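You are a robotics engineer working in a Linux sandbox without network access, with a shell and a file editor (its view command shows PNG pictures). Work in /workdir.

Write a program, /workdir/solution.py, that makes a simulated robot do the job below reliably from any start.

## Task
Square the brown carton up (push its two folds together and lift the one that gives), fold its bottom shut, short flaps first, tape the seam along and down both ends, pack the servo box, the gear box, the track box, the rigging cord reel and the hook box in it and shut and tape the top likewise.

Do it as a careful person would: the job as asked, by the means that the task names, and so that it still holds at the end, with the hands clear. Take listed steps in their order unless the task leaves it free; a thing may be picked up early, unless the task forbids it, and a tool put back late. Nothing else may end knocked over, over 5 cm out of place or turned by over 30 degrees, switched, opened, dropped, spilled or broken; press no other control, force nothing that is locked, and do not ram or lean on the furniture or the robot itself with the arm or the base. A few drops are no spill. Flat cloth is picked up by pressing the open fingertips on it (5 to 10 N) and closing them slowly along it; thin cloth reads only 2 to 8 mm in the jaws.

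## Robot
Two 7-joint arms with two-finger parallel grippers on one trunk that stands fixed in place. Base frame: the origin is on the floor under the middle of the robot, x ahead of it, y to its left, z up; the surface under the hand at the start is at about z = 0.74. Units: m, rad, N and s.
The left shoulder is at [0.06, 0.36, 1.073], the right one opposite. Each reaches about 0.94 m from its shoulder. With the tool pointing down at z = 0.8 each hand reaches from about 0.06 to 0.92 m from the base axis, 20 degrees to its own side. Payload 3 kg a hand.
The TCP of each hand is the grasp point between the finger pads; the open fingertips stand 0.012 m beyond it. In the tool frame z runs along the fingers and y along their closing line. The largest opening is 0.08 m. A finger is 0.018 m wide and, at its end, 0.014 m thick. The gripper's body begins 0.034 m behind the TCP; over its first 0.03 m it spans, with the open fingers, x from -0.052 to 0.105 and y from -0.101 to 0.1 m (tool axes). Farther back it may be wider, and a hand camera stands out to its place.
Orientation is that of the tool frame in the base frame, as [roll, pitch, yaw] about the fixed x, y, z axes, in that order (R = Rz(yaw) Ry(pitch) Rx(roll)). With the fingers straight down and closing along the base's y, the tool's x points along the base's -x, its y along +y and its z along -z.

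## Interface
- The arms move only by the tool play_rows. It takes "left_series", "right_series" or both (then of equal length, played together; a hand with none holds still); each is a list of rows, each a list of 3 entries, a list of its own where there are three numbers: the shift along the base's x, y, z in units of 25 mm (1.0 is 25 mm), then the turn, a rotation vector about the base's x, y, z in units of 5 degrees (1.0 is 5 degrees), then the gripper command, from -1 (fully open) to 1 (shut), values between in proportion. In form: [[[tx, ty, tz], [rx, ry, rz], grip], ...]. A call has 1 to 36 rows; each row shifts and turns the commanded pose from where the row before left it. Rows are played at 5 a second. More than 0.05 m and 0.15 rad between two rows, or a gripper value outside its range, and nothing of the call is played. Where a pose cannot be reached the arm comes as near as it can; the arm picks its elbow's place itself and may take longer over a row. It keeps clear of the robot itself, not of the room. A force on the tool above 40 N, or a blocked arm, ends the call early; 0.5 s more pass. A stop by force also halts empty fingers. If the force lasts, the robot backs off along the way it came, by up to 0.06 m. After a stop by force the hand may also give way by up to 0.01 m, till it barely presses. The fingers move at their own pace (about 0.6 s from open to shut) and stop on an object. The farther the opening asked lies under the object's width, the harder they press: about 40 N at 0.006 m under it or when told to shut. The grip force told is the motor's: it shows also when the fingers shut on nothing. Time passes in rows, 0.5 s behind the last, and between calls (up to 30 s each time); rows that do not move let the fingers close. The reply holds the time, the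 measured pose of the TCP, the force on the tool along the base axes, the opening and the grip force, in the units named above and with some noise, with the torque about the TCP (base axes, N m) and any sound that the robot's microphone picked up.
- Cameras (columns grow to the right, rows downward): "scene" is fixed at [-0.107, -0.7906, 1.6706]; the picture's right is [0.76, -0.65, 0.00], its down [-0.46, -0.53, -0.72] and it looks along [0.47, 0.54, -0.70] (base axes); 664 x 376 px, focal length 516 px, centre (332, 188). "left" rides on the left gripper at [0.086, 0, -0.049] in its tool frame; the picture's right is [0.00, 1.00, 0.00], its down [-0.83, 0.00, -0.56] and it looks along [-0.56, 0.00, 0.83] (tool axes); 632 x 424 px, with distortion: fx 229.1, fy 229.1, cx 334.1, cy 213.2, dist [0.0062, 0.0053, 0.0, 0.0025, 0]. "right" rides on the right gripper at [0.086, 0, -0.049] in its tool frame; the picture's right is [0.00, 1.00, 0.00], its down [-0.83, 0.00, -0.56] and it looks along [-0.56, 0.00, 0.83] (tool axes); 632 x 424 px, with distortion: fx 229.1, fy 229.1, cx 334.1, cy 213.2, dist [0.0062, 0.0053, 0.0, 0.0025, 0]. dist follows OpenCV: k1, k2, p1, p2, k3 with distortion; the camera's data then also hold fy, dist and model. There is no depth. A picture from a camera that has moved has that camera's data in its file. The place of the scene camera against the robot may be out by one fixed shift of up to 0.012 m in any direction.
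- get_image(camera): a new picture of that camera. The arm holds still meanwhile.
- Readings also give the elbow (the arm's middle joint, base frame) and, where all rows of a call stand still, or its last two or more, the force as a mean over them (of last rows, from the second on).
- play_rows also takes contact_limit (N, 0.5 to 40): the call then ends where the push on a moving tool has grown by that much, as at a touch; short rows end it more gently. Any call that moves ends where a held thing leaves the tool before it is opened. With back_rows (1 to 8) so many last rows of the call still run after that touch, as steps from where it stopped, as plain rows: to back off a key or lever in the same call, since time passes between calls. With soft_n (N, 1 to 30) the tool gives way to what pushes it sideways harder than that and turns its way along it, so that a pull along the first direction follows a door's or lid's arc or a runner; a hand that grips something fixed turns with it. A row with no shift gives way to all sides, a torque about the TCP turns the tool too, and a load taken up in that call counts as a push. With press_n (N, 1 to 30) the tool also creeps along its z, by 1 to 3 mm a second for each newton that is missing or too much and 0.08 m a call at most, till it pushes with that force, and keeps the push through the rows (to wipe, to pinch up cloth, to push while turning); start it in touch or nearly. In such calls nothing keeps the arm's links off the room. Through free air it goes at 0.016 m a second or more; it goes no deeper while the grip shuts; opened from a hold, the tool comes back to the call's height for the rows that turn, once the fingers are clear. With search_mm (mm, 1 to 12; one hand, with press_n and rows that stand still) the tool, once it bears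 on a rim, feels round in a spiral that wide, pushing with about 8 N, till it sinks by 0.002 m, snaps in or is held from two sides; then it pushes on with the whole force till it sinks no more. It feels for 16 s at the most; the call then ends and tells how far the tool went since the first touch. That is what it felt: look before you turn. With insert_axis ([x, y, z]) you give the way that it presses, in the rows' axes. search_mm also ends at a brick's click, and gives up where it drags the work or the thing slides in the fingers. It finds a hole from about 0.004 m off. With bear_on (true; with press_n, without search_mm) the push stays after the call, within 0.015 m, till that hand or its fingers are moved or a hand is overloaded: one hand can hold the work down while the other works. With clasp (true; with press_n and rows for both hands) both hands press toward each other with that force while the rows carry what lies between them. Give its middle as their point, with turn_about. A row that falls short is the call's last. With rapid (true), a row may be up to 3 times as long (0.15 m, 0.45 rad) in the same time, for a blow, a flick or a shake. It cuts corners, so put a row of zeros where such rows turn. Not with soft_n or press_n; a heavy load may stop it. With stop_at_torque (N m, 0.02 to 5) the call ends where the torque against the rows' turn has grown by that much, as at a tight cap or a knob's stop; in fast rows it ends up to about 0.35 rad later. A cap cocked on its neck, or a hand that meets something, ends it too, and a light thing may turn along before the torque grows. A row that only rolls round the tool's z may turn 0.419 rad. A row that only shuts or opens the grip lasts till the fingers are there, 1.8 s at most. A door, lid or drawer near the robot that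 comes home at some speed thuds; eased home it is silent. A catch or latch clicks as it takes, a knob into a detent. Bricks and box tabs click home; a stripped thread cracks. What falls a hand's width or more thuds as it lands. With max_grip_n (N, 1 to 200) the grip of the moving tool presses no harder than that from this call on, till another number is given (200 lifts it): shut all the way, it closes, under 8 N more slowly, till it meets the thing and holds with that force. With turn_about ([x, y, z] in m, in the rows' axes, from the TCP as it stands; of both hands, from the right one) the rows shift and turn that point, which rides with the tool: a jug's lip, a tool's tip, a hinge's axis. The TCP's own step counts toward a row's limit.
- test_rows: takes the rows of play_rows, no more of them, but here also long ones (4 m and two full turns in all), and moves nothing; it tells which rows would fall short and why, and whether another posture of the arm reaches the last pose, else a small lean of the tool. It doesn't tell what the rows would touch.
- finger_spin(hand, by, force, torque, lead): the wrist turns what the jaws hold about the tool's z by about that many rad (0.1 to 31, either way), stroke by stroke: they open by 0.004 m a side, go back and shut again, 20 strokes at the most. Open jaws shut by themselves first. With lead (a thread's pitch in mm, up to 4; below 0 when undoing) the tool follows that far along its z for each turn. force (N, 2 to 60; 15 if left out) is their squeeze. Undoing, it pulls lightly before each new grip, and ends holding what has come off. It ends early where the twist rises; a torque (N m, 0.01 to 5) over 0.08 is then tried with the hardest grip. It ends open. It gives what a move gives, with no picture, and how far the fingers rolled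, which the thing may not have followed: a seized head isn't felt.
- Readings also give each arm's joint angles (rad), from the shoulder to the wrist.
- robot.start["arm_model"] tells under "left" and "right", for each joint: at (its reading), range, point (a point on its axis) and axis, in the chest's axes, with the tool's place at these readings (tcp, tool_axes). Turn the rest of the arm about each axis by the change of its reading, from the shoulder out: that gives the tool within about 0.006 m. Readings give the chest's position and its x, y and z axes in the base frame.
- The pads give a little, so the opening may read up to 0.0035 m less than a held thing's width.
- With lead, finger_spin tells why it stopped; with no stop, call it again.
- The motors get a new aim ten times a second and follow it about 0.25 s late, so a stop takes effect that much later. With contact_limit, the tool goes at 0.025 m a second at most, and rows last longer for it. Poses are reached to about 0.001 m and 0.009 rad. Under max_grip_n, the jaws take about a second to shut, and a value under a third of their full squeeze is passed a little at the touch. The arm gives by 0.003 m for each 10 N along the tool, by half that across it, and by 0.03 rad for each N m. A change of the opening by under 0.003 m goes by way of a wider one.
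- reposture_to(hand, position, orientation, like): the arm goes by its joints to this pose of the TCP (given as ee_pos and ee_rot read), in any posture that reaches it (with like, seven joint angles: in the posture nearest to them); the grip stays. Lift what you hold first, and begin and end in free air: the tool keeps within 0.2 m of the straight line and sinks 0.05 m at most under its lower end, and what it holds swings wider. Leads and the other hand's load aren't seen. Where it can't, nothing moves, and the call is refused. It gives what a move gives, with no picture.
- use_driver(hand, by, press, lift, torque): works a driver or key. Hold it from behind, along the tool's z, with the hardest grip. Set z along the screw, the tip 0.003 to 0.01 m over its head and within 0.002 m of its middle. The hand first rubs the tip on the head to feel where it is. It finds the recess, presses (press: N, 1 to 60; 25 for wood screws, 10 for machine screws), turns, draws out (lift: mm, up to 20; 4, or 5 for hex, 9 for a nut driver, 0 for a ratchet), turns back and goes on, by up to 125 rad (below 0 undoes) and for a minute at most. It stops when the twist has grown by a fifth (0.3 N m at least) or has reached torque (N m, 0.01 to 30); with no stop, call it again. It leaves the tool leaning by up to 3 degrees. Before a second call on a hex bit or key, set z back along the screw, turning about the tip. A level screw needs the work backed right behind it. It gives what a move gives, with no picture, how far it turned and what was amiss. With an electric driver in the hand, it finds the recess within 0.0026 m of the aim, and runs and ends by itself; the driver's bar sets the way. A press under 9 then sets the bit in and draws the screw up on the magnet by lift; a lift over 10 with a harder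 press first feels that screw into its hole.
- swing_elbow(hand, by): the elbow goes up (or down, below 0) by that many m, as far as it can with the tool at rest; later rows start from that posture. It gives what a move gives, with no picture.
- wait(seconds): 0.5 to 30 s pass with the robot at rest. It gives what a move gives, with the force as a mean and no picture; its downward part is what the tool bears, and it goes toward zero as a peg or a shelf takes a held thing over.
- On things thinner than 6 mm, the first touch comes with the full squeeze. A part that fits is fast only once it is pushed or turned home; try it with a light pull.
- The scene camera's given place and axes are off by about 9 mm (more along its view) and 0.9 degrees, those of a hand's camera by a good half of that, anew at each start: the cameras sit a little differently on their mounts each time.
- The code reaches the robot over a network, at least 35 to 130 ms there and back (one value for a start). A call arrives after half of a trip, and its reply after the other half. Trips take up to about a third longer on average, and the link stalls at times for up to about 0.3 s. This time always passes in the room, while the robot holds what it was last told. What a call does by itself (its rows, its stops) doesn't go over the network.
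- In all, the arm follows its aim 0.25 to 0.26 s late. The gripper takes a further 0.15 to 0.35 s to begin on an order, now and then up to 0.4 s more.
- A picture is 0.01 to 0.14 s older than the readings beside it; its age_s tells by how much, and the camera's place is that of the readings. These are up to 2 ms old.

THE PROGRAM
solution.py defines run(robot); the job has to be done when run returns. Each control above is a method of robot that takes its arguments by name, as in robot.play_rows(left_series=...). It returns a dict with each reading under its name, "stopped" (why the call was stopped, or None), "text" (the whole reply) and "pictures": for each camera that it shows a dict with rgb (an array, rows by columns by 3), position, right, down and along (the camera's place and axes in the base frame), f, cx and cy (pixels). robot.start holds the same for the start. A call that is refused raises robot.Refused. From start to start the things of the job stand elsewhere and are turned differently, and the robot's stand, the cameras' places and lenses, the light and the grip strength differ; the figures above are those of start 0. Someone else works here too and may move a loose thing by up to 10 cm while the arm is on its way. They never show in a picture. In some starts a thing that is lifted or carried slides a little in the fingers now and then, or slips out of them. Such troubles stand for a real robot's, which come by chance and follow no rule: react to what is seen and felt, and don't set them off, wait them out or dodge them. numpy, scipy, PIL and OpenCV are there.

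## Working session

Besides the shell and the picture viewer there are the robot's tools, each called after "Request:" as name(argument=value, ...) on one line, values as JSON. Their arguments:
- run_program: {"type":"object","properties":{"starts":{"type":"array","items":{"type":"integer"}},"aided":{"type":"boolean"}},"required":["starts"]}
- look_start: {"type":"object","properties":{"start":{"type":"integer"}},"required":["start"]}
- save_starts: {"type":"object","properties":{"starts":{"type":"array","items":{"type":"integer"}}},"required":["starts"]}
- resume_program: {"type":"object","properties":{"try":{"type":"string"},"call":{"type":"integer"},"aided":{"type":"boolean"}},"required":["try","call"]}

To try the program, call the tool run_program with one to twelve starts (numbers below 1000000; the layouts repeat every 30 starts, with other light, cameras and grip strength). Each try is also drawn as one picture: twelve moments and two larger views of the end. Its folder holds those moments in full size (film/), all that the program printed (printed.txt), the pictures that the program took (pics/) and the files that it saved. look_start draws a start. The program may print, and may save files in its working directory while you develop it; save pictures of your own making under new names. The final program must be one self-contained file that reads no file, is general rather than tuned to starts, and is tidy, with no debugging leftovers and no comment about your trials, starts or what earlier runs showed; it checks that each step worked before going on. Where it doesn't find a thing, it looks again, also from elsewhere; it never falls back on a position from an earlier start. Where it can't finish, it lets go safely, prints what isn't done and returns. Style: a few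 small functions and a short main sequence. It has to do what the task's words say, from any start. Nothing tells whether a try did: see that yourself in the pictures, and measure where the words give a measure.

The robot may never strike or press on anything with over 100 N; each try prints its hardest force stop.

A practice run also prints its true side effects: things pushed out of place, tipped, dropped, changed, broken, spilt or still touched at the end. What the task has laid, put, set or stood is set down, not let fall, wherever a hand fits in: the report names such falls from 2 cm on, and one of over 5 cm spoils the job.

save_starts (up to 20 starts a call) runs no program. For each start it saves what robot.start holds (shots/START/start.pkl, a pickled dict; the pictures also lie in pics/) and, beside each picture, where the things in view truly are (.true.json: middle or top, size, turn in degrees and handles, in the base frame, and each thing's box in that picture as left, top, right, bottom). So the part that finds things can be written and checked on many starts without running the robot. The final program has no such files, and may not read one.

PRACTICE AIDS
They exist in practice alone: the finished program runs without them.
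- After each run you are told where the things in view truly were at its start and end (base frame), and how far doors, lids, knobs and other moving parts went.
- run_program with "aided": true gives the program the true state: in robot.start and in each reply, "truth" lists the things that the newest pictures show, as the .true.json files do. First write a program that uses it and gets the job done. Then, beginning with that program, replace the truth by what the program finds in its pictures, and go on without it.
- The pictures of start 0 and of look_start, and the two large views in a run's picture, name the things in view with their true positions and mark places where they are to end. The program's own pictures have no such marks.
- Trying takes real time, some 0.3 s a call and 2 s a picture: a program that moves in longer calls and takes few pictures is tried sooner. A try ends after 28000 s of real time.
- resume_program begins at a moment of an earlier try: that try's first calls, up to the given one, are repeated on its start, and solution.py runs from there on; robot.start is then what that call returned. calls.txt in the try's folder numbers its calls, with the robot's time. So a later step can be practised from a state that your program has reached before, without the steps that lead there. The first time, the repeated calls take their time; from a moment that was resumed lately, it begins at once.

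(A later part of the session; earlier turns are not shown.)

Request:
run_program(starts=[9,12,14,20,22,26,0,24], aided=true)

```text
start 9: the program ran to its end; ended at 356 s after 155 calls; force stops 1, the hardest at 40 N; side effects: kit carton is still touched; kit carton back is still touched; picture: runs/046_start9/film.png
truly, at the start (base frame, m): brown carton middle [0.436, -0.179, 0.742], turned -100.0 degrees; servo box middle [0.455, 0.095, 0.759], turned -86.0 degrees; brown carton inside top [0.397, -0.172, 0.813], turned -100.0 degrees; gear box middle [0.455, -0.005, 0.758], turned -95.0 degrees; track box middle [0.365, 0.087, 0.76], turned -93.0 degrees; rigging cord reel middle [0.365, -0.015, 0.76], turned 90.0 degrees; hook box middle [0.542, 0.03, 0.761], turned -84.0 degrees; leaflet middle [0.75, -0.275, 0.873], turned -90.0 degrees; goods board middle [0.45, 0.045, 0.743], turned -90.0 degrees; yellow duster middle [0.585, 0.259, 0.756]; brown carton back top flap middle [0.492, -0.331, 0.751], turned to 0.0 degrees (shut 90.0, open 0.0); brown carton right top flap middle [0.482, -0.36, 0.744], turned to -0.0 degrees (shut 90.0, open 0.0); blue bench towel middle [0.445, 0.29, 0.756]; brown carton front top flap middle [0.516, -0.193, 0.742], turned to 0.0 degrees (shut 90.0, open 0.0); brown carton left top flap middle [0.517, -0.163, 0.748], turned to 0.0 degrees (shut 90.0, open 0.0); brown carton back wall middle [0.411, -0.317, 0.751], turned to 178.0 degrees (shut 90.0, open 0.0)
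truly, at the end (base frame, m): brown carton middle [0.43, -0.154, 0.856], turned 179.0 degrees; servo box middle [0.455, 0.095, 0.759], turned -86.0 degrees; brown carton inside top [0.428, -0.225, 0.896], turned 179.0 degrees; gear box middle [0.455, -0.005, 0.758], turned -95.0 degrees; track box middle [0.365, 0.087, 0.76], turned -93.0 degrees; rigging cord reel middle [0.365, -0.015, 0.76], turned 90.0 degrees; hook box middle [0.542, 0.03, 0.761], turned -84.0 degrees; brown carton back wall middle [0.427, -0.297, 0.856], turned to 90.3 degrees (shut 90.0, open 0.0); brown carton back bottom flap middle [0.427, -0.262, 0.902], turned to 90.1 degrees (shut 90.0, open 0.0); brown carton front bottom flap middle [0.429, -0.189, 0.902], turned to 90.2 degrees (shut 90.0, open 0.0); brown carton left bottom flap middle [0.494, -0.226, 0.898], turned to 89.9 degrees (shut 90.0, open 0.0); brown carton left wall middle [0.53, -0.227, 0.856], turned to 89.7 degrees (shut 90.0, open 0.0); brown carton front top flap middle [0.43, -0.154, 0.775], turned to 0.2 degrees (shut 90.0, open 0.0); brown carton back top flap middle [0.427, -0.298, 0.775], turned to -0.3 degrees (shut 90.0, open 0.0); brown carton right bottom flap middle [0.362, -0.225, 0.898], turned to 89.9 degrees (shut 90.0, open 0.0); brown carton right wall middle [0.326, -0.224, 0.856], turned to 89.7 degrees (shut 90.0, open 0.0)
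truly, parts that move: brown carton back top flap turns from 90 (shut) to 0 (open) degrees: 0 at the start, -0.3 to 1.2 on the way, -0.3 at the end; brown carton right top flap turns from 90 (shut) to 0 (open) degrees: -0 at the start, -0 to -0 on the way, -0 at the end; brown carton front top flap turns from 90 (shut) to 0 (open) degrees: 0 at the start, 0 to 1.2 on the way, 0.2 at the end; brown carton left top flap turns from 90 (shut) to 0 (open) degrees: 0 at the start, 0 to 0 on the way, -0 at the end; brown carton back wall turns from 90 (shut) to 0 (open) degrees: 178 at the start, 45 to 178 on the way, 90.3 at the end; brown carton right wall turns from 90 (shut) to 0 (open) degrees: 2 at the start, 2 to 135 on the way, 89.7 at the end; brown carton left wall turns from 90 (shut) to 0 (open) degrees: 2 at the start, 2 to 135 on the way, 89.7 at the end; brown carton left bottom flap turns from 90 (shut) to 0 (open) degrees: 0 at the start, 0 to 134.3 on the way, 89.9 at the end

start 12: the program ran to its end; ended at 290 s after 129 calls; force stops 1, the hardest at 40 N; side effects: kit carton front bottom is still touched; parcel gun is still touched; picture: runs/046_start12/film.png
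truly, at the start (base frame, m): brown carton middle [0.604, -0.191, 0.742], turned -99.0 degrees; servo box middle [0.605, 0.095, 0.759], turned -86.0 degrees; brown carton inside top [0.565, -0.185, 0.813], turned -99.0 degrees; gear box middle [0.605, -0.005, 0.758], turned -95.0 degrees; track box middle [0.515, 0.087, 0.76], turned -93.0 degrees; rigging cord reel middle [0.515, -0.015, 0.76], turned 90.0 degrees; hook box middle [0.692, 0.03, 0.761], turned -84.0 degrees; brown carton back bottom flap middle [0.5, -0.316, 0.751], turned to 0.0 degrees (shut 90.0, open 0.0); brown carton back wall middle [0.581, -0.329, 0.751], turned to 178.0 degrees (shut 90.0, open 0.0); brown carton front bottom flap middle [0.523, -0.178, 0.742], turned to 0.0 degrees (shut 90.0, open 0.0); brown carton left bottom flap middle [0.532, -0.149, 0.748], turned to 0.0 degrees (shut 90.0, open 0.0); blue bench towel middle [0.595, 0.29, 0.756]; brown carton back top flap middle [0.661, -0.343, 0.751], turned to 0.0 degrees (shut 90.0, open 0.0); brown carton left wall middle [0.609, -0.161, 0.748], turned to 2.0 degrees (shut 90.0, open 0.0); yellow duster middle [0.735, 0.259, 0.756]; goods board middle [0.6, 0.045, 0.743], turned -90.0 degrees
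truly, at the end (base frame, m): brown carton middle [0.462, -0.134, 0.856], turned 170.0 degrees; servo box middle [0.605, 0.095, 0.759], turned -86.0 degrees; brown carton inside top [0.45, -0.204, 0.896], turned 170.0 degrees; gear box middle [0.605, -0.005, 0.758], turned -95.0 degrees; track box middle [0.515, 0.087, 0.76], turned -93.0 degrees; rigging cord reel middle [0.515, -0.015, 0.76], turned 90.0 degrees; hook box middle [0.692, 0.03, 0.761], turned -84.0 degrees; red tape gun middle [0.458, -0.247, 1.033], turned 59.0 degrees; brown carton left bottom flap middle [0.515, -0.216, 0.9], turned to 87.2 degrees (shut 90.0, open 0.0); brown carton front bottom flap middle [0.457, -0.16, 0.925], turned to 49.4 degrees (shut 90.0, open 0.0); brown carton back bottom flap middle [0.443, -0.248, 0.925], turned to 50.6 degrees (shut 90.0, open 0.0); brown carton right bottom flap middle [0.385, -0.193, 0.9], turned to 87.1 degrees (shut 90.0, open 0.0); brown carton back wall middle [0.439, -0.275, 0.856], turned to 89.5 degrees (shut 90.0, open 0.0); brown carton front top flap middle [0.462, -0.133, 0.775], turned to -0.9 degrees (shut 90.0, open 0.0); brown carton right wall middle [0.35, -0.187, 0.856], turned to 90.5 degrees (shut 90.0, open 0.0); brown carton back top flap middle [0.439, -0.271, 0.775], turned to 6.4 degrees (shut 90.0, open 0.0)
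truly, parts that move: brown carton back bottom flap turns from 90 (shut) to 0 (open) degrees: 0 at the start, 0 to 89.4 on the way, 50.6 at the end; brown carton back wall turns from 90 (shut) to 0 (open) degrees: 178 at the start, 45 to 178 on the way, 89.5 at the end; brown carton front bottom flap turns from 90 (shut) to 0 (open) degrees: 0 at the start, 0 to 90.3 on the way, 49.4 at the end; brown carton left bottom flap turns from 90 (shut) to 0 (open) degrees: 0 at the start, 0 to 134.3 on the way, 87.2 at the end; brown carton back top flap turns from 90 (shut) to 0 (open) degrees: 0 at the start, 0 to 6.4 on the way, 6.4 at the end; brown carton left wall turns from 90 (shut) to 0 (open) degrees: 2 at the start, 2 to 135 on the way, 90.5 at the end; brown carton left top flap turns from 90 (shut) to 0 (open) degrees: 0 at the start, 0 to 0 on the way, 0 at the end; brown carton front top flap turns from 90 (shut) to 0 (open) degrees: 0 at the start, -3.7 to 3.4 on the way, -0.9 at the end

start 14: the program ran to its end; ended at 418 s after 188 calls; force stops 0; side effects: none; picture: runs/046_start14/film.png
truly, at the start (base frame, m): brown carton middle [0.56, -0.19, 0.742], turned -74.0 degrees; servo box middle [0.549, 0.09, 0.759], turned -83.0 degrees; brown carton inside top [0.522, -0.201, 0.813], turned -74.0 degrees; gear box middle [0.554, -0.01, 0.758], turned -92.0 degrees; track box middle [0.46, 0.078, 0.76], turned -90.0 degrees; rigging cord reel middle [0.464, -0.024, 0.76], turned 93.0 degrees; hook box middle [0.639, 0.029, 0.761], turned -81.0 degrees; brown carton back bottom flap middle [0.521, -0.347, 0.751], turned to 0.0 degrees (shut 90.0, open 0.0); brown carton back wall middle [0.599, -0.324, 0.751], turned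 to 178.0 degrees (shut 90.0, open 0.0); brown carton front bottom flap middle [0.482, -0.212, 0.742], turned to 0.0 degrees (shut 90.0, open 0.0); brown carton left bottom flap middle [0.477, -0.182, 0.748], turned to 0.0 degrees (shut 90.0, open 0.0); brown carton left wall middle [0.552, -0.161, 0.748], turned to 2.0 degrees (shut 90.0, open 0.0); brown carton back top flap middle [0.677, -0.302, 0.751], turned to 0.0 degrees (shut 90.0, open 0.0); brown carton front top flap middle [0.638, -0.167, 0.742], turned to 0.0 degrees (shut 90.0, open 0.0); brown carton left top flap middle [0.626, -0.139, 0.748], turned to 0.0 degrees (shut 90.0, open 0.0); red tape gun middle [0.569, -0.548, 0.775], turned 0.0 degrees
truly, at the end (base frame, m): brown carton middle [0.498, -0.154, 0.787], turned 0.0 degrees; gear box middle [0.557, -0.01, 0.758], turned -90.0 degrees; track box middle [0.46, 0.078, 0.76], turned -90.0 degrees; rigging cord reel middle [0.464, -0.024, 0.76], turned 93.0 degrees; hook box middle [0.639, 0.029, 0.761], turned -81.0 degrees; brown carton front top flap middle [0.498, -0.155, 0.869], turned to 0.8 degrees (shut 90.0, open 0.0); goods board middle [0.547, 0.04, 0.743], turned -87.0 degrees; brown carton right top flap middle [0.6, -0.226, 0.865], turned to -0.0 degrees (shut 90.0, open 0.0); brown carton right wall middle [0.6, -0.226, 0.787], turned to 89.7 degrees (shut 90.0, open 0.0); brown carton front bottom flap middle [0.498, -0.19, 0.742], turned to 90.2 degrees (shut 90.0, open 0.0); brown carton left top flap middle [0.397, -0.226, 0.865], turned to -0.0 degrees (shut 90.0, open 0.0); brown carton right bottom flap middle [0.565, -0.226, 0.746], turned to 89.9 degrees (shut 90.0, open 0.0); brown carton back top flap middle [0.499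, -0.297, 0.869], turned to 1.3 degrees (shut 90.0, open 0.0); brown carton left wall middle [0.397, -0.226, 0.787], turned to 89.7 degrees (shut 90.0, open 0.0); brown carton left bottom flap middle [0.432, -0.226, 0.746], turned to 89.9 degrees (shut 90.0, open 0.0); brown carton back wall middle [0.499, -0.298, 0.787], turned to 90.3 degrees (shut 90.0, open 0.0)
truly, parts that move: brown carton back bottom flap turns from 90 (shut) to 0 (open) degrees: 0 at the start, 0 to 90.3 on the way, 90 at the end; brown carton back wall turns from 90 (shut) to 0 (open) degrees: 178 at the start, 45 to 178 on the way, 90.3 at the end; brown carton front bottom flap turns from 90 (shut) to 0 (open) degrees: 0 at the start, 0 to 90.3 on the way, 90.2 at the end; brown carton left bottom flap turns from 90 (shut) to 0 (open) degrees: 0 at the start, 0 to 134.1 on the way, 89.9 at the end; brown carton left wall turns from 90 (shut) to 0 (open) degrees: 2 at the start, 2 to 135 on the way, 89.7 at the end; brown carton back top flap turns from 90 (shut) to 0 (open) degrees: 0 at the start, 0 to 2.6 on the way, 1.3 at the end; brown carton front top flap turns from 90 (shut) to 0 (open) degrees: 0 at the start, 0 to 1.6 on the way, 0.8 at the end; brown carton left top flap turns from 90 (shut) to 0 (open) degrees: 0 at the start, 0 to 0 on the way, -0 at the end

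start 20: the program ran to its end; ended at 376 s after 170 calls; force stops 0; side effects: servo pack is still touched; picture: runs/046_start20/film.png
truly, at the start (base frame, m): brown carton middle [0.61, -0.191, 0.742], turned -88.0 degrees; servo box middle [0.602, 0.088, 0.759], turned -83.0 degrees; brown carton inside top [0.57, -0.192, 0.813], turned -88.0 degrees; gear box middle [0.607, -0.012, 0.758], turned -92.0 degrees; track box middle [0.513, 0.075, 0.76], turned -90.0 degrees; rigging cord reel middle [0.518, -0.026, 0.76], turned 93.0 degrees; hook box middle [0.692, 0.028, 0.761], turned -81.0 degrees; brown carton back bottom flap middle [0.532, -0.333, 0.751], turned to 0.0 degrees (shut 90.0, open 0.0); brown carton right bottom flap middle [0.537, -0.363, 0.744], turned to -0.0 degrees (shut 90.0, open 0.0); brown carton back wall middle [0.613, -0.331, 0.751], turned to 178.0 degrees (shut 90.0, open 0.0); brown carton right wall middle [0.614, -0.361, 0.744], turned to 2.0 degrees (shut 90.0, open 0.0); brown carton front bottom flap middle [0.528, -0.193, 0.742], turned to 0.0 degrees (shut 90.0, open 0.0); brown carton left bottom flap middle [0.531, -0.163, 0.748], turned to 0.0 degrees (shut 90.0, open 0.0); brown carton back top flap middle [0.695, -0.328, 0.751], turned to 0.0 degrees (shut 90.0, open 0.0); brown carton right top flap middle [0.691, -0.359, 0.744], turned to -0.0 degrees (shut 90.0, open 0.0); brown carton left wall middle [0.609, -0.161, 0.748], turned to 2.0 degrees (shut 90.0, open 0.0)
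truly, at the end (base frame, m): brown carton middle [0.551, -0.153, 0.787], turned 0.0 degrees; servo box middle [0.623, 0.066, 0.759], turned -84.0 degrees; gear box middle [0.607, -0.012, 0.758], turned -92.0 degrees; track box middle [0.513, 0.075, 0.76], turned -90.0 degrees; rigging cord reel middle [0.518, -0.026, 0.76], turned 93.0 degrees; hook box middle [0.692, 0.028, 0.761], turned -81.0 degrees; goods board middle [0.6, 0.038, 0.743], turned -87.0 degrees; blue bench towel middle [0.595, 0.29, 0.756]; yellow duster middle [0.735, 0.259, 0.756]; brown carton front top flap middle [0.551, -0.154, 0.869], turned to 0.4 degrees (shut 90.0, open 0.0); brown carton front bottom flap middle [0.551, -0.189, 0.742], turned to 90.1 degrees (shut 90.0, open 0.0); brown carton back top flap middle [0.552, -0.296, 0.869], turned to 1.2 degrees (shut 90.0, open 0.0); brown carton right bottom flap middle [0.618, -0.226, 0.746], turned to 89.7 degrees (shut 90.0, open 0.0); brown carton right wall middle [0.653, -0.226, 0.787], turned to 89.5 degrees (shut 90.0, open 0.0); brown carton right top flap middle [0.653, -0.225, 0.865], turned to -0.0 degrees (shut 90.0, open 0.0); brown carton left bottom flap middle [0.485, -0.225, 0.746], turned to 89.7 degrees (shut 90.0, open 0.0)
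truly, parts that move: brown carton back bottom flap turns from 90 (shut) to 0 (open) degrees: 0 at the start, -0.1 to 90.2 on the way, 90 at the end; brown carton right bottom flap turns from 90 (shut) to 0 (open) degrees: -0 at the start, -0 to 134.3 on the way, 89.7 at the end; brown carton back wall turns from 90 (shut) to 0 (open) degrees: 178 at the start, 45 to 178 on the way, 90.5 at the end; brown carton right wall turns from 90 (shut) to 0 (open) degrees: 2 at the start, 2 to 135 on the way, 89.5 at the end; brown carton front bottom flap turns from 90 (shut) to 0 (open) degrees: 0 at the start, 0 to 90.2 on the way, 90.1 at the end; brown carton left bottom flap turns from 90 (shut) to 0 (open) degrees: 0 at the start, 0 to 134.1 on the way, 89.7 at the end; brown carton back top flap turns from 90 (shut) to 0 (open) degrees: 0 at the start, -0.4 to 1.4 on the way, 1.2 at the end; brown carton right top flap turns from 90 (shut) to 0 (open) degrees: -0 at the start, -0 to -0 on the way, -0 at the end

start 22: the program ran to its end; ended at 55 s after 33 calls; force stops 1, the hardest at 45 N; side effects: none; picture: runs/046_start22/film.png
truly, at the start (base frame, m): brown carton middle [0.585, -0.138, 0.742], turned -68.0 degrees; servo box middle [0.605, 0.145, 0.759], turned -86.0 degrees; brown carton inside top [0.548, -0.153, 0.813], turned -68.0 degrees; gear box middle [0.605, 0.045, 0.758], turned -95.0 degrees; track box middle [0.515, 0.137, 0.76], turned -93.0 degrees; rigging cord reel middle [0.515, 0.035, 0.76], turned 90.0 degrees; hook box middle [0.692, 0.08, 0.761], turned -84.0 degrees; brown carton back bottom flap middle [0.562, -0.299, 0.751], turned to 0.0 degrees (shut 90.0, open 0.0); blue bench towel middle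 [0.595, 0.34, 0.756]; brown carton back wall middle [0.637, -0.268, 0.751], turned to 178.0 degrees (shut 90.0, open 0.0); brown carton right bottom flap middle [0.577, -0.325, 0.744], turned to -0.0 degrees (shut 90.0, open 0.0); brown carton front bottom flap middle [0.509, -0.169, 0.742], turned to 0.0 degrees (shut 90.0, open 0.0); yellow duster middle [0.735, 0.309, 0.756]; brown carton left bottom flap middle [0.502, -0.139, 0.748], turned to 0.0 degrees (shut 90.0, open 0.0); brown carton right wall middle [0.648, -0.296, 0.744], turned to 2.0 degrees (shut 90.0, open 0.0); brown carton left wall middle [0.574, -0.111, 0.748], turned to 2.0 degrees (shut 90.0, open 0.0)
truly, at the end (base frame, m): brown carton middle [0.608, -0.195, 0.742], turned -69.0 degrees; servo box middle [0.605, 0.145, 0.759], turned -86.0 degrees; brown carton inside top [0.571, -0.208, 0.813], turned -69.0 degrees; gear box middle [0.605, 0.045, 0.758], turned -95.0 degrees; track box middle [0.515, 0.137, 0.76], turned -93.0 degrees; rigging cord reel middle [0.515, 0.035, 0.76], turned 90.0 degrees; hook box middle [0.692, 0.08, 0.761], turned -84.0 degrees; brown carton left wall middle [0.598, -0.166, 0.748], turned to 2.0 degrees (shut 90.0, open 0.0); brown carton left bottom flap middle [0.525, -0.194, 0.748], turned to -0.0 degrees (shut 90.0, open 0.0); brown carton left top flap middle [0.67, -0.139, 0.748], turned to 0.0 degrees (shut 90.0, open 0.0); brown carton right wall middle [0.668, -0.354, 0.744], turned to 2.0 degrees (shut 90.0, open 0.0); brown carton front bottom flap middle [0.532, -0.223, 0.742], turned to 0.5 degrees (shut 90.0, open 0.0); brown carton front top flap middle [0.684, -0.166, 0.742], turned to 0.0 degrees (shut 90.0, open 0.0); brown carton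 back wall middle [0.657, -0.326, 0.751], turned to 178.0 degrees (shut 90.0, open 0.0); brown carton right bottom flap middle [0.596, -0.381, 0.744], turned to 0.2 degrees (shut 90.0, open 0.0); red tape gun middle [0.602, -0.528, 0.775], turned 1.0 degrees
truly, parts that move: brown carton back bottom flap turns from 90 (shut) to 0 (open) degrees: 0 at the start, 0 to 0 on the way, 0 at the end; brown carton back wall turns from 90 (shut) to 0 (open) degrees: 178 at the start, 177.9 to 178 on the way, 178 at the end; brown carton right bottom flap turns from 90 (shut) to 0 (open) degrees: -0 at the start, -0 to 0.2 on the way, 0.2 at the end; brown carton front bottom flap turns from 90 (shut) to 0 (open) degrees: 0 at the start, 0 to 0.5 on the way, 0.5 at the end; brown carton left bottom flap turns from 90 (shut) to 0 (open) degrees: 0 at the start, 0 to 0 on the way, -0 at the end; brown carton right wall turns from 90 (shut) to 0 (open) degrees: 2 at the start, 2 to 2.1 on the way, 2 at the end; brown carton left wall turns from 90 (shut) to 0 (open) degrees: 2 at the start, 2 to 2.2 on the way, 2 at the end; brown carton left top flap turns from 90 (shut) to 0 (open) degrees: 0 at the start, 0 to 0 on the way, 0 at the end

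start 26: the program ran to its end; ended at 753 s after 329 calls; force stops 0; side effects: none; picture: runs/046_start26/film.png
truly, at the start (base frame, m): brown carton middle [0.517, -0.042, 0.742], turned -75.0 degrees; servo box middle [0.483, 0.248, 0.76], turned -86.0 degrees; brown carton inside top [0.479, -0.052, 0.813], turned -75.0 degrees; gear box middle [0.483, 0.148, 0.758], turned -95.0 degrees; track box middle [0.393, 0.239, 0.761], turned -93.0 degrees; rigging cord reel middle [0.393, 0.137, 0.76], turned 90.0 degrees; hook box middle [0.57, 0.183, 0.761], turned -84.0 degrees; brown carton back wall middle [0.554, -0.177, 0.751], turned to 178.0 degrees (shut 90.0, open 0.0); brown carton back top flap middle [0.632, -0.156, 0.751], turned to 0.0 degrees (shut 90.0, open 0.0); brown carton back bottom flap middle [0.475, -0.198, 0.751], turned to 0.0 degrees (shut 90.0, open 0.0); brown carton right wall middle [0.561, -0.206, 0.744], turned to 2.0 degrees (shut 90.0, open 0.0); brown carton left wall middle [0.509, -0.013, 0.748], turned to 2.0 degrees (shut 90.0, open 0.0); brown carton front top flap middle [0.595, -0.021, 0.742], turned to 0.0 degrees (shut 90.0, open 0.0); brown carton front bottom flap middle [0.438, -0.063, 0.742], turned to 0.0 degrees (shut 90.0, open 0.0); brown carton right top flap middle [0.636, -0.186, 0.744], turned to -0.0 degrees (shut 90.0, open 0.0); goods board middle [0.478, 0.198, 0.743], turned -90.0 degrees
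truly, at the end (base frame, m): brown carton middle [0.457, 0.001, 0.787], turned 25.0 degrees; servo box middle [0.501, -0.093, 0.756], turned -64.0 degrees; brown carton inside top [0.488, -0.064, 0.748], turned 25.0 degrees; gear box middle [0.473, -0.034, 0.755], turned -65.0 degrees; track box middle [0.533, -0.043, 0.761], turned -65.0 degrees; red tape gun middle [0.508, -0.378, 0.775], turned -9.0 degrees; brown carton right top flap middle [0.548, -0.036, 0.829], turned to 89.9 degrees (shut 90.0, open 0.0); brown carton front top flap middle [0.473, -0.031, 0.833], turned to 90.3 degrees (shut 90.0, open 0.0); goods board middle [0.478, 0.198, 0.743], turned -90.0 degrees; tape gun board middle [0.506, -0.381, 0.743], turned -99.0 degrees; brown carton right wall middle [0.58, -0.021, 0.787], turned to 89.9 degrees (shut 90.0, open 0.0); brown carton back top flap middle [0.504, -0.097, 0.833], turned to 90.1 degrees (shut 90.0, open 0.0); blue club t-shirt middle [0.655, -0.665, 0.771]; yellow duster middle [0.635, 0.408, 0.756]; brown carton left top flap middle [0.428, -0.092, 0.829], turned to 89.9 degrees (shut 90.0, open 0.0); blue bench towel middle [0.495, 0.44, 0.756]
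truly, parts that move: brown carton back wall turns from 90 (shut) to 0 (open) degrees: 178 at the start, 45 to 178 on the way, 90.1 at the end; brown carton back top flap turns from 90 (shut) to 0 (open) degrees: 0 at the start, -0.6 to 90.3 on the way, 90.1 at the end; brown carton back bottom flap turns from 90 (shut) to 0 (open) degrees: 0 at the start, -0.4 to 90.3 on the way, 90 at the end; brown carton right wall turns from 90 (shut) to 0 (open) degrees: 2 at the start, 2 to 135 on the way, 89.9 at the end; brown carton left wall turns from 90 (shut) to 0 (open) degrees: 2 at the start, 2 to 135 on the way, 89.9 at the end; brown carton front top flap turns from 90 (shut) to 0 (open) degrees: 0 at the start, 0 to 90.3 on the way, 90.3 at the end; brown carton front bottom flap turns from 90 (shut) to 0 (open) degrees: 0 at the start, -0.1 to 90.3 on the way, 90 at the end; brown carton right top flap turns from 90 (shut) to 0 (open) degrees: -0 at the start, -0 to 133.7 on the way, 89.9 at the end

start 0: the program ran to its end; ended at 376 s after 171 calls; force stops 0; side effects: servo pack is still touched; picture: runs/046_start0/film.png
truly, at the start (base frame, m): brown carton middle [0.423, -0.085, 0.742], turned -81.0 degrees; servo box middle [0.422, 0.191, 0.759], turned -87.0 degrees; brown carton inside top [0.384, -0.091, 0.813], turned -81.0 degrees; gear box middle [0.421, 0.091, 0.758], turned -96.0 degrees; track box middle [0.332, 0.184, 0.76], turned -94.0 degrees; rigging cord reel middle [0.331, 0.082, 0.76], turned 89.0 degrees; hook box middle [0.508, 0.124, 0.761], turned -85.0 degrees; blue bench towel middle [0.445, 0.39, 0.756]; goods board middle [0.417, 0.141, 0.743], turned -91.0 degrees; yellow duster middle [0.585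, 0.358, 0.756]; brown carton back wall middle [0.446, -0.223, 0.751], turned to 178.0 degrees (shut 90.0, open 0.0); brown carton back top flap middle [0.526, -0.21, 0.751], turned to 0.0 degrees (shut 90.0, open 0.0); brown carton back bottom flap middle [0.365, -0.236, 0.751], turned to 0.0 degrees (shut 90.0, open 0.0); brown carton front top flap middle [0.504, -0.072, 0.742], turned to 0.0 degrees (shut 90.0, open 0.0); leaflet middle [0.75, -0.175, 0.873], turned -90.0 degrees; brown carton left top flap middle [0.495, -0.043, 0.748], turned to 0.0 degrees (shut 90.0, open 0.0)
truly, at the end (base frame, m): brown carton middle [0.484, -0.053, 0.787], turned 0.0 degrees; servo box middle [0.408, 0.164, 0.759], turned -88.0 degrees; gear box middle [0.421, 0.091, 0.758], turned -96.0 degrees; track box middle [0.332, 0.184, 0.76], turned -94.0 degrees; rigging cord reel middle [0.331, 0.082, 0.76], turned 89.0 degrees; hook box middle [0.508, 0.124, 0.761], turned -85.0 degrees; goods board middle [0.417, 0.141, 0.743], turned -91.0 degrees; blue bench towel middle [0.445, 0.39, 0.756]; yellow duster middle [0.585, 0.358, 0.756]; brown carton front top flap middle [0.484, -0.053, 0.869], turned to 0.3 degrees (shut 90.0, open 0.0); brown carton front bottom flap middle [0.484, -0.088, 0.742], turned to 90.2 degrees (shut 90.0, open 0.0); brown carton left wall middle [0.382, -0.125, 0.787], turned to 89.8 degrees (shut 90.0, open 0.0); brown carton left top flap middle [0.382, -0.125, 0.865], turned to -0.0 degrees (shut 90.0, open 0.0); brown carton right bottom flap middle [0.55, -0.124, 0.746], turned to 89.9 degrees (shut 90.0, open 0.0); red tape gun middle [0.467, -0.464, 0.775], turned -1.0 degrees; brown carton right wall middle [0.586, -0.124, 0.787],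 turned to 89.8 degrees (shut 90.0, open 0.0)
truly, parts that move: brown carton back wall turns from 90 (shut) to 0 (open) degrees: 178 at the start, 45 to 178 on the way, 90.2 at the end; brown carton back top flap turns from 90 (shut) to 0 (open) degrees: 0 at the start, -0.6 to 1.5 on the way, 1.2 at the end; brown carton back bottom flap turns from 90 (shut) to 0 (open) degrees: 0 at the start, 0 to 90.3 on the way, 90 at the end; brown carton front top flap turns from 90 (shut) to 0 (open) degrees: 0 at the start, 0 to 1.1 on the way, 0.3 at the end; brown carton left top flap turns from 90 (shut) to 0 (open) degrees: 0 at the start, 0 to 0 on the way, -0 at the end; brown carton left wall turns from 90 (shut) to 0 (open) degrees: 2 at the start, 2 to 135 on the way, 89.8 at the end; brown carton left bottom flap turns from 90 (shut) to 0 (open) degrees: 0 at the start, 0 to 134.3 on the way, 89.9 at the end; brown carton front bottom flap turns from 90 (shut) to 0 (open) degrees: 0 at the start, 0 to 90.3 on the way, 90.2 at the end

start 24: the program ran to its end; ended at 313 s after 138 calls; force stops 0; side effects: parcel gun is still touched; picture: runs/046_start24/film.png
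truly, at the start (base frame, m): brown carton middle [0.506, -0.093, 0.742], turned -104.0 degrees; servo box middle [0.452, 0.184, 0.759], turned -87.0 degrees; brown carton inside top [0.468, -0.083, 0.813], turned -104.0 degrees; gear box middle [0.451, 0.084, 0.758], turned -96.0 degrees; track box middle [0.362, 0.178, 0.76], turned -94.0 degrees; rigging cord reel middle [0.361, 0.076, 0.76], turned 89.0 degrees; hook box middle [0.539, 0.118, 0.761], turned -85.0 degrees; yellow duster middle [0.585, 0.359, 0.756]; brown carton back wall middle [0.472, -0.229, 0.751], turned to 178.0 degrees (shut 90.0, open 0.0); brown carton back top flap middle [0.551, -0.249, 0.751], turned to 0.0 degrees (shut 90.0, open 0.0); brown carton right wall middle [0.464, -0.258, 0.744], turned to 2.0 degrees (shut 90.0, open 0.0); blue bench towel middle [0.445, 0.39, 0.756]; brown carton back bottom flap middle [0.393, -0.209, 0.751], turned to 0.0 degrees (shut 90.0, open 0.0); brown carton right top flap middle [0.539, -0.277, 0.744], turned to -0.0 degrees (shut 90.0, open 0.0); brown carton right bottom flap middle [0.389, -0.239, 0.744], turned to -0.0 degrees (shut 90.0, open 0.0); leaflet middle [0.75, -0.175, 0.873], turned -90.0 degrees
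truly, at the end (base frame, m): brown carton middle [0.329, -0.104, 0.859], turned 113.0 degrees; servo box middle [0.453, 0.184, 0.759], turned -87.0 degrees; gear box middle [0.451, 0.084, 0.758], turned -96.0 degrees; track box middle [0.362, 0.178, 0.76], turned -94.0 degrees; rigging cord reel middle [0.361, 0.076, 0.76], turned 89.0 degrees; hook box middle [0.539, 0.118, 0.761], turned -85.0 degrees; red tape gun middle [0.317, -0.178, 1.018], turned 37.0 degrees; brown carton left bottom flap middle [0.286, -0.19, 0.899], turned to 88.6 degrees (shut 90.0, open 0.0); brown carton back bottom flap middle [0.216, -0.144, 0.918], turned to 52.3 degrees (shut 90.0, open 0.0); brown carton front bottom flap middle [0.298, -0.116, 0.924], turned to 52.3 degrees (shut 90.0, open 0.0); brown carton left wall middle [0.302, -0.224, 0.857], turned to 87.5 degrees (shut 90.0, open 0.0); brown carton right bottom flap middle [0.232, -0.07, 0.894], turned to 88.6 degrees (shut 90.0, open 0.0); brown carton back wall middle [0.195, -0.155, 0.849], turned to 92.5 degrees (shut 90.0, open 0.0); brown carton front top flap middle [0.336, -0.105, 0.778], turned to 0.7 degrees (shut 90.0, open 0.0); goods board middle [0.447, 0.134, 0.743], turned -91.0 degrees; brown carton right wall middle [0.223, -0.036, 0.851], turned to 87.5 degrees (shut 90.0, open 0.0)
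truly, parts that move: brown carton back wall turns from 90 (shut) to 0 (open) degrees: 178 at the start, 45 to 178 on the way, 92.5 at the end; brown carton back top flap turns from 90 (shut) to 0 (open) degrees: 0 at the start, -0.3 to 0.6 on the way, 0.4 at the end; brown carton right wall turns from 90 (shut) to 0 (open) degrees: 2 at the start, 2 to 135 on the way, 87.5 at the end; brown carton back bottom flap turns from 90 (shut) to 0 (open) degrees: 0 at the start, 0 to 89.7 on the way, 52.3 at the end; brown carton right top flap turns from 90 (shut) to 0 (open) degrees: -0 at the start, -0 to 1.4 on the way, 1.4 at the end; brown carton right bottom flap turns from 90 (shut) to 0 (open) degrees: -0 at the start, -0 to 134.6 on the way, 88.6 at the end; brown carton left bottom flap turns from 90 (shut) to 0 (open) degrees: 0 at the start, 0 to 134.2 on the way, 88.6 at the end; brown carton left wall turns from 90 (shut) to 0 (open) degrees: 2 at the start, 2 to 135 on the way, 87.5 at the end
```

```bash
cd /workdir; for s in 9 12 14 20 22 0 24; do echo "== $s"; f=$(find runs/046_start$s -name log.txt); grep -nE "MOVED|ELBOW" $f | head -5 | cut -c1-150; tail -7 $f | cut -c1-230; done
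```

```text
== 9
LOOK shut [ 0.485 -0.214  0.856] 26 moved [0.001 0.001] 
  posture t=333 [ 0.28 -0.07  0.03] [ 0.2  -0.13 -0.36]
  posture t=334 [ 0.66 -0.08 -0.35] [ 0.2  -0.13 -0.36]
[clamp -0.0010] t=346 [0.454, -0.151, 0.856] -154.0 90 89.7 L [-3.  6.  1.] R [ 3. -6.  1.]
  TXT t=356 ['stopped in row 4 (right hand): the force on the tool passed its limit at 40 N (the readings are from after the stop); the commanded pose is now the measured one']
TROUBLE stopped in row 4 (right hand): the force on the tool passed its limit at 40 N (the readings are from after the stop); the commanded pose is now the measured one
[end] t=356 [0.429, -0.154, 0.857] 179.0 90  L [ 0.  2. -0.] R [-0. -1.  1.]
== 12
    bear 3.5 [-112.2    1.5  -49.3] F [-3. -0. -1.] T -0.61 0.0219 
    far [-108.     1.1   -2.6] F [-1.  0.  2.] T -0.23 0.022 
    top [-71.8   1.9   6.7] F [-1.  1.  7.] T -0.05 0.0217 
    top [ 84.3  -1.3 -26.1] F [-1.  2.  4.] T -0.23 0.0217 
  TXT t=290 ['stopped in row 5 (left hand): the force on the tool passed its limit at 40 N (the readings are from after the stop); the commanded pose is now the measured one']
TROUBLE stopped in row 5 (left hand): the force on the tool passed its limit at 40 N (the readings are from after the stop); the commanded pose is now the measured one
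[end] t=290 [0.462, -0.134, 0.856] 170.0 90 bB=50 fB=49 lB=87 rB=87 L [2. 3. 3.] R [-2. -2.  5.]
== 14
[good 0.0433] t=391 [0.499, -0.154, 0.787] 0.0 90 89.7 L [ 0. -0.  0.] R [ 0.  0. -0.]
LOOK open [ 0.498  -0.226   0.7875] 0 moved [-0.001  0.   ] 
LOOK gear box [ 0.554 -0.01   0.746] 88 moved [ 0.0105 -0.05  ] 
[good 0.0491] t=416 [0.498, -0.154, 0.787] 0.0 90 89.7 L [-0.  0. -0.] R [-0. -0.  0.]
  TXT t=418 ['stopped in row 9 (left hand): the held thing left the tool; the commanded pose is now the measured one']
TROUBLE stopped in row 9 (left hand): the held thing left the tool; the commanded pose is now the measured one
[end] t=418 [0.498, -0.154, 0.787] 0.0 90  L [-0. -2. -0.] R [-0. -1. -1.]
== 20
[clamp -0.0010] t=348 [0.52, -0.156, 0.857] -153.0 90 89.5 L [-3.  6. -0.] R [ 4. -6. -0.]
[carried] t=358 [0.551, -0.153, 0.791] 0.0 89 89.5 L [-1.  5. -1.] R [ 2. -6. -0.]
LOOK open [ 0.551  -0.225   0.7875] 0 moved [0.0015 0.0007] 
LOOK servo box [0.602 0.088 0.746] 97 moved [0.0075 0.0487] 
  TXT t=376 ["stopped in row 7 (left hand): the force on the tool changed by as much as was asked; the commanded pose now lies on the row's line, as far along as the tool got"]
TROUBLE stopped in row 7 (left hand): the force on the tool changed by as much as was asked; the commanded pose now lies on the row's line, as far along as the tool got
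[end] t=376 [0.551, -0.153, 0.787] 0.0 90  L [ 0. -1.  1.] R [-0.  1.  0.]
== 22
  posture t=36 [ 0.15 -0.07  0.15] [ 0.04 -0.13 -0.2 ]
[pushed 0.0110] t=47 [0.587, -0.143, 0.742] -69.0 0 2.0 L [-13.  21.   9.] R [ 10. -21.   0.]
[pushed 0.0136] t=48 [0.587, -0.144, 0.742] -69.0 0 2.0 L [-15.  27.   8.] R [ 12. -25.  -0.]
[24] t=51 [0.589, -0.15, 0.758] -68.0 9 2.1 L [-8. 17.  6.] R [  7. -14.   3.]
  TXT t=55 ['stopped in row 6 (left hand): the force on the tool passed its limit at 45 N (the readings are from after the stop); the commanded pose is now the measured one']
TROUBLE stopped in row 6 (left hand): the force on the tool passed its limit at 45 N (the readings are from after the stop); the commanded pose is now the measured one
[end] t=55 [0.608, -0.195, 0.742] -69.0 0 bW=178 L [ 0. -0.  1.] R [ 0. -1. -1.]
== 0
49:  ELBOW t=320 [0.0371, 0.4012, 1.3958]
51:  ELBOW t=322 [0.0371, 0.4012, 1.3958]
[carried] t=356 [0.483, -0.052, 0.791] 0.0 89 89.8 L [ 0.  4. -1.] R [-1. -5.  0.]
  posture t=365 [ 0.16 -0.07  0.14] [ 0.24 -0.13 -0.4 ]
LOOK open [ 0.484  -0.124   0.7875] 0 moved [0.0005 0.001 ] 
LOOK servo box [0.422 0.191 0.746] 93 moved [-0.0215  0.051 ] 
  TXT t=376 ["stopped in row 7 (left hand): the force on the tool changed by as much as was asked; the commanded pose now lies on the row's line, as far along as the tool got"]
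TROUBLE stopped in row 7 (left hand): the force on the tool changed by as much as was asked; the commanded pose now lies on the row's line, as far along as the tool got
[end] t=376 [0.484, -0.053, 0.787] 0.0 90  L [ 0. -0.  1.] R [ 0. -0.  1.]
== 24
    bear 0.7 [105.6  -0.6  -6.9] F [ 1. -1.  0.] T 0.34 0.0216 
    bear 0.6 [102.5  -1.   -7.8] F [-0. -0.  0.] T 0.33 0.0216 
    bear 0.5 [98.7 -1.  -7. ] F [-0. -1.  0.] T 0.31 0.0216 
    bear 0.5 [96.3 -0.7 -7.4] F [-0.  0. -1.] T 0.31 0.0216 
    bear 0.3 [93.1 -0.7 -6.7] F [-0. -0. -0.] T 0.28 0.0216 
TROUBLE the roller found no wall
[end] t=313 [0.329, -0.104, 0.859] 113.0 94 bB=52 bW=92 fB=52 lW=88 L [-1.  0.  1.] R [ 0.  0. -5.]
```

```bash
cd /workdir; for s in 12 24 26; do echo "== $s"; f=$(find runs/046_start$s -name log.txt); grep -vE "posture" $f | sed -n '/LOOK half/,/away\|TROUBLE/p' | head -24 | cut -c1-170; done
```

```text
== 12
LOOK half [ 0.53  -0.226  0.856] 91 moved [-0.001  0.   ] lB=81 rB=81
[pinch 0.0030] t=178 [0.459, -0.226, 0.856] -89.0 90 88.5 L [ 0. -0.  0.] R [-0.  0. -0.]
LOOK half [ 0.544 -0.212  0.856] 25 moved [0.0034 0.0006] bW=92 lB=81 lW=88 rB=81 rW=88
[folded] t=215 [0.512, -0.15, 0.856] -155.0 90 bB=85 fB=77 L [ 2. -3. 10.] R [-2.  2.  7.]
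LOOK roof [ 0.543 -0.216  0.856] 25 moved [-0.001 -0.004] bB=48 fB=44 lB=87 rB=87
LOOK gun [ 0.602 -0.557  0.775] 6 moved [-0.0036  0.0056] 
[gun 0.0218 24N] t=240 [0.512, -0.151, 0.856] -155.0 90 89.3 L [-0.  0. -0.] R [0. 0. 0.]
LOOK roof [ 0.543 -0.216  0.856] 25 moved [-0.001 -0.004] bB=48 fB=44 lB=87 rB=87
[astride] t=254 [0.512, -0.151, 0.856] -155.0 90 bB=86 fB=87 L [-0. -0. 10.] R [ 0.  0. -4.]
    bear 1.6 [-117.     0.8  -48. ] F [-1.  1.  1.] T -0.24 0.0219 
    bear 3.0 [-115.4    1.3  -48.5] F [-4.  0.  0.] T -0.52 0.0219 
    bear 3.6 [-112.9    1.5  -49.4] F [-3.  0.  0.] T -0.64 0.0219 
    bear 3.5 [-112.2    1.5  -49.3] F [-3. -0. -1.] T -0.61 0.0219 
    far [-108.     1.1   -2.6] F [-1.  0.  2.] T -0.23 0.022 
    top [-71.8   1.9   6.7] F [-1.  1.  7.] T -0.05 0.0217 
    top [ 84.3  -1.3 -26.1] F [-1.  2.  4.] T -0.23 0.0217 
  TXT t=290 ['stopped in row 5 (left hand): the force on the tool passed its limit at 40 N (the readings are from after the stop); the commanded pose is now the measured 
TROUBLE stopped in row 5 (left hand): the force on the tool passed its limit at 40 N (the readings are from after the stop); the commanded pose is now the measured one
== 24
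LOOK half [ 0.482 -0.13   0.856] 90 moved [0. 0.] lB=81 rB=81
[pinch 0.0032] t=180 [0.408, -0.123, 0.856] -90.0 90 87.2 L [-0.  0.  0.] R [ 0. -0. -0.]
LOOK half [ 0.485 -0.112  0.856] 25 moved [0.0015 0.003 ] bW=93 lB=81 lW=87 rB=81 rW=87
[folded] t=218 [0.452, -0.049, 0.856] -155.0 90 bB=83 fB=78 L [ 0. -4.  9.] R [-0.  4.  8.]
LOOK roof [ 0.481 -0.114  0.856] 25 moved [-0.004 -0.002] bB=47 fB=45 lB=87 rB=87
LOOK gun [ 0.459 -0.436  0.775] -1 moved [-0.0045  0.029 ] 
[gun 0.0219 26N] t=242 [0.451, -0.049, 0.856] -155.0 90 89.6 L [ 0. -0. -0.] R [-0. -1. -0.]
LOOK roof [ 0.481 -0.114  0.856] 25 moved [-0.004 -0.002] bB=47 fB=45 lB=87 rB=87
[astride] t=256 [0.451, -0.05, 0.856] -155.0 90 bB=88 L [-0. -0. 11.] R [ 0.  0. -4.]
    bear 2.5 [-116.5    2.2  -47.9] F [-2.  0.  0.] T -0.42 0.022 
    bear 3.6 [-115.5    2.5  -47.4] F [-4. -0. -0.] T -0.63 0.022 
    bear 3.8 [-114.3    2.5  -46.8] F [-4.  0.  0.] T -0.66 0.022 
    bear 3.7 [-113.5    2.6  -46.6] F [-4.  1.  1.] T -0.64 0.0219 
    far [-108.9    2.2   -1.4] F [-1. -1.  2.] T -0.14 0.0223 
    top [-72.1   0.9   4.6] F [-0.  0.  8.] T -0.03 0.0218 
    top [ 89.4  -2.5 -82.9] F [-0.  0.  0.] T 0.17 0.0218 
[sideways] t=292 [0.337, -0.096, 0.861] 116.0 94 bB=52 bW=92 fB=52 lW=88 L [1. 2. 2.] R [-1. -2. -7.]
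    top [ 95.1   0.3 -89.4] F [ 0.  0. -0.] T 0.19 0.0221 
    corner [120.1  -0.8  -7. ] F [-0. -0.  1.] T 0.24 0.0216 
    bear -0.2 [117.1  -0.6  -6.4] F [-0.  0.  0.] T 0.22 0.0216 
    bear 0.5 [112.8  -0.3  -7.3] F [-0.  0.  0.] T 0.31 0.0216 
    bear 0.4 [109.7  -0.3  -6.8] F [-0.  1. -1.] T 0.30 0.0216 
    bear 0.7 [105.6  -0.6  -6.9] F [ 1. -1.  0.] T 0.34 0.0216 
    bear 0.6 [102.5  -1.   -7.8] F [-0. -0.  0.] T 0.33 0.0216 
== 26
LOOK half [ 0.484 -0.077  0.856] 91 moved [-0.001  0.001] lB=81 rB=81
[pinch 0.0030] t=184 [0.413, -0.072, 0.857] -89.0 90 87.2 L [0. 0. 0.] R [-0.  0.  0.]
LOOK half [ 0.49  -0.063  0.856] 25 moved [0.005 0.002] bW=93 lB=81 lW=87 rB=81 rW=87
[folded] t=221 [0.457, 0.001, 0.856] -156.0 90 bB=85 fB=79 L [ 1. -4. 10.] R [-0.  3.  8.]
LOOK roof [ 0.487 -0.065  0.856] 25 moved [-0.003 -0.002] bB=48 fB=45 lB=87 rB=87
LOOK gun [ 0.508 -0.381  0.775] -9 moved [-0.0055  0.034 ] 
[gun 0.0222 29N] t=246 [0.457, 0.0, 0.856] -155.0 90 89.5 L [-0. -0.  0.] R [ 0. -0.  0.]
LOOK roof [ 0.487 -0.065  0.856] 25 moved [-0.003 -0.002] bB=48 fB=45 lB=87 rB=87
[astride] t=259 [0.456, 0.0, 0.856] -155.0 90 bB=88 fB=88 L [ 1. -1. 10.] R [ 0.  0. -4.]
    bear 2.5 [-115.9    0.5  -49.6] F [-2. -0.  1.] T -0.35 0.0218 
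    bear 3.8 [-114.9    1.3  -49.7] F [-3. -1.  2.] T -0.61 0.0218 
    bear 3.9 [-114.8    1.4  -49.3] F [-3. -0. -1.] T -0.62 0.0218 
    bear 4.5 [-114.4    1.3  -49.2] F [-5. -1.  0.] T -0.73 0.0221 
    far [-113.2    0.8   -3.1] F [-3. -0. -0.] T -0.63 0.0221  rip, rip
    top [-72.9  -0.1  12.5] F [-1. -0.  7.] T -0.08 0.0219  rip rip
  ELBOW t=283 [0.0612, 0.4202, 1.3957]
  ELBOW t=290 [0.0612, 0.4212, 1.3939]
  ELBOW t=291 [0.0612, 0.4212, 1.3939]
    top [85.  -0.8 12.4] F [0. 0. 8.] T -0.33 0.0219  rip, rip, rip, rip, rip rip
[sideways] t=295 [0.456, 0.0, 0.856] -155.0 90  L [ 0. -0.  6.] R [ 1. -0.  4.]
    top [96.   0.5 12.5] F [-1.  0.  7.] T -0.30 0.0219 
    corner [120.7   0.1  -8.6] F [-0. -0.  0.] T 0.35 0.0219 
    bear -0.6 [117.1  -0.7  -8. ] F [ 1. -1. -0.] T 0.26 0.0219 
    bear 3.0 [115.1  -0.6 -10.4] F [3. 1. 0.] T 0.76 0.0219 
```

```bash
cd /workdir; cat tr.py; for s in 9 12 14 20 22 26 0 24; do echo "== $s"; f=$(find runs/046_start$s -name log.txt); grep -E "pushed|^\[24|^\[88|astride" $f | cut -c1-150; done
```

```text
import pickle,numpy as np
from scipy.spatial.transform import Rotation as Rot
np.set_printoptions(precision=2,suppress=True,linewidth=200)
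def trace(run):
    f=open('/workdir/runs/%s/trace.pkl'%run,'rb'); o=[]
    while True:
        try: o.append(pickle.load(f))
        except EOFError: return o
== 9
[pushed 0.0110] t=50 [0.435, -0.182, 0.742] -100.0 0 2.0 L [ 1. 27.  7.] R [ -3. -28.   1.]
[24] t=53 [0.433, -0.193, 0.742] -100.0 0 24.2 L [ 1. 11.  1.] R [ -1. -10.   3.]
[88] t=62 [0.415, -0.302, 0.742] -100.0 0 93.4 L [ 1. 10.  2.] R [-1. -9.  1.]
[astride] t=250 [0.453, -0.151, 0.856] -155.0 90 bB=87 fB=88 L [-1. -0. 11.] R [-0. -0. -4.]
== 12
[pushed 0.0110] t=46 [0.604, -0.195, 0.742] -99.0 0  L [-1. 21.  5.] R [ -2. -20.   1.]
[pushed 0.0153] t=48 [0.604, -0.195, 0.742] -99.0 0  L [-1. 29.  7.] R [ -2. -28.   2.]
[24] t=51 [0.602, -0.206, 0.742] -99.0 0  L [ 1. 10.  2.] R [-0. -9.  2.]
[88] t=59 [0.585, -0.307, 0.742] -99.0 0  L [2. 9. 3.] R [-1. -6.  3.]
[astride] t=254 [0.512, -0.151, 0.856] -155.0 90 bB=86 fB=87 L [-0. -0. 10.] R [ 0.  0. -4.]
== 14
[pushed 0.0110] t=48 [0.562, -0.195, 0.742] -74.0 0  L [-9. 23.  9.] R [  8. -21.   0.]
[pushed 0.0138] t=49 [0.562, -0.195, 0.742] -74.0 0  L [-13.  28.  11.] R [  9. -26.   1.]
[24] t=52 [0.565, -0.205, 0.742] -74.0 0  L [-3.  9.  3.] R [ 3. -7.  1.]
[88] t=61 [0.594, -0.303, 0.742] -74.0 0  L [-3. 10.  2.] R [ 2. -6.  3.]
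[astride] t=262 [0.469, -0.152, 0.856] -155.0 90 bB=87 fB=88 L [-0.  1. 11.] R [ 0. -0. -4.]
== 20
[pushed 0.0110] t=52 [0.61, -0.196, 0.742] -89.0 0 2.0 L [-5. 21.  6.] R [  3. -22.   2.]
[pushed 0.0150] t=53 [0.611, -0.196, 0.742] -89.0 0 2.0 L [-6. 29.  8.] R [  2. -29.   3.]
[24] t=56 [0.612, -0.207, 0.742] -88.0 0 24.3 L [-1.  9.  2.] R [ 1. -8.  1.]
[88] t=64 [0.615, -0.3, 0.742] -87.0 0 83.6 L [-3. 11.  4.] R [ -2. -10.  12.]
[astride] t=256 [0.519, -0.156, 0.856] -153.0 90 bB=86 fB=86 L [-0. -1. 11.] R [ 0.  0. -4.]
== 22
[pushed 0.0110] t=47 [0.587, -0.143, 0.742] -69.0 0 2.0 L [-13.  21.   9.] R [ 10. -21.   0.]
[pushed 0.0136] t=48 [0.587, -0.144, 0.742] -69.0 0 2.0 L [-15.  27.   8.] R [ 12. -25.  -0.]
[24] t=51 [0.589, -0.15, 0.758] -68.0 9 2.1 L [-8. 17.  6.] R [  7. -14.   3.]
== 26
[pushed 0.0110] t=48 [0.518, -0.046, 0.742] -75.0 0 2.0 L [-9. 21.  9.] R [  7. -21.   0.]
[pushed 0.0145] t=50 [0.517, -0.046, 0.742] -75.0 0 2.1 L [-12.  28.  12.] R [  9. -27.   1.]
[24] t=53 [0.521, -0.057, 0.742] -75.0 0 24.2 L [-2.  9.  3.] R [ 3. -7.  2.]
[88] t=61 [0.548, -0.157, 0.742] -75.0 0 89.8 L [-3.  8.  2.] R [ 2. -6.  3.]
[astride] t=259 [0.456, 0.0, 0.856] -155.0 90 bB=88 fB=88 L [ 1. -1. 10.] R [ 0.  0. -4.]
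[astride] t=668 [0.457, 0.001, 0.787] 25.0 90 bT=88 fT=88 L [ 0. -1. 11.] R [-0.  0. -4.]
== 0
[pushed 0.0110] t=46 [0.423, -0.088, 0.742] -81.0 0  L [-5. 27. 11.] R [  7. -26.   2.]
[24] t=49 [0.425, -0.1, 0.742] -81.0 0  L [-2. 10.  3.] R [ 2. -8.  2.]
[88] t=57 [0.443, -0.207, 0.742] -81.0 0  L [-2.  7. -1.] R [ 1. -8.  1.]
[astride] t=252 [0.452, -0.053, 0.856] -155.0 90 bB=87 fB=88 L [ 2.  0. 11.] R [ 0. -0. -4.]
== 24
[pushed 0.0110] t=48 [0.505, -0.097, 0.742] -104.0 0 2.0 L [ 4. 22.  3.] R [ -3. -24.   5.]
[pushed 0.0141] t=49 [0.506, -0.096, 0.742] -104.0 0 2.0 L [ 3. 29.  5.] R [ -7. -30.   8.]
[24] t=52 [0.503, -0.107, 0.742] -104.0 0 23.6 L [ 2. 11.  1.] R [ -2. -10.   2.]
[88] t=60 [0.477, -0.209, 0.742] -104.0 0 90.8 L [ 2. 10.  3.] R [-1. -8.  4.]
[astride] t=256 [0.451, -0.05, 0.856] -155.0 90 bB=88 L [-0. -0. 11.] R [ 0.  0. -4.]
```

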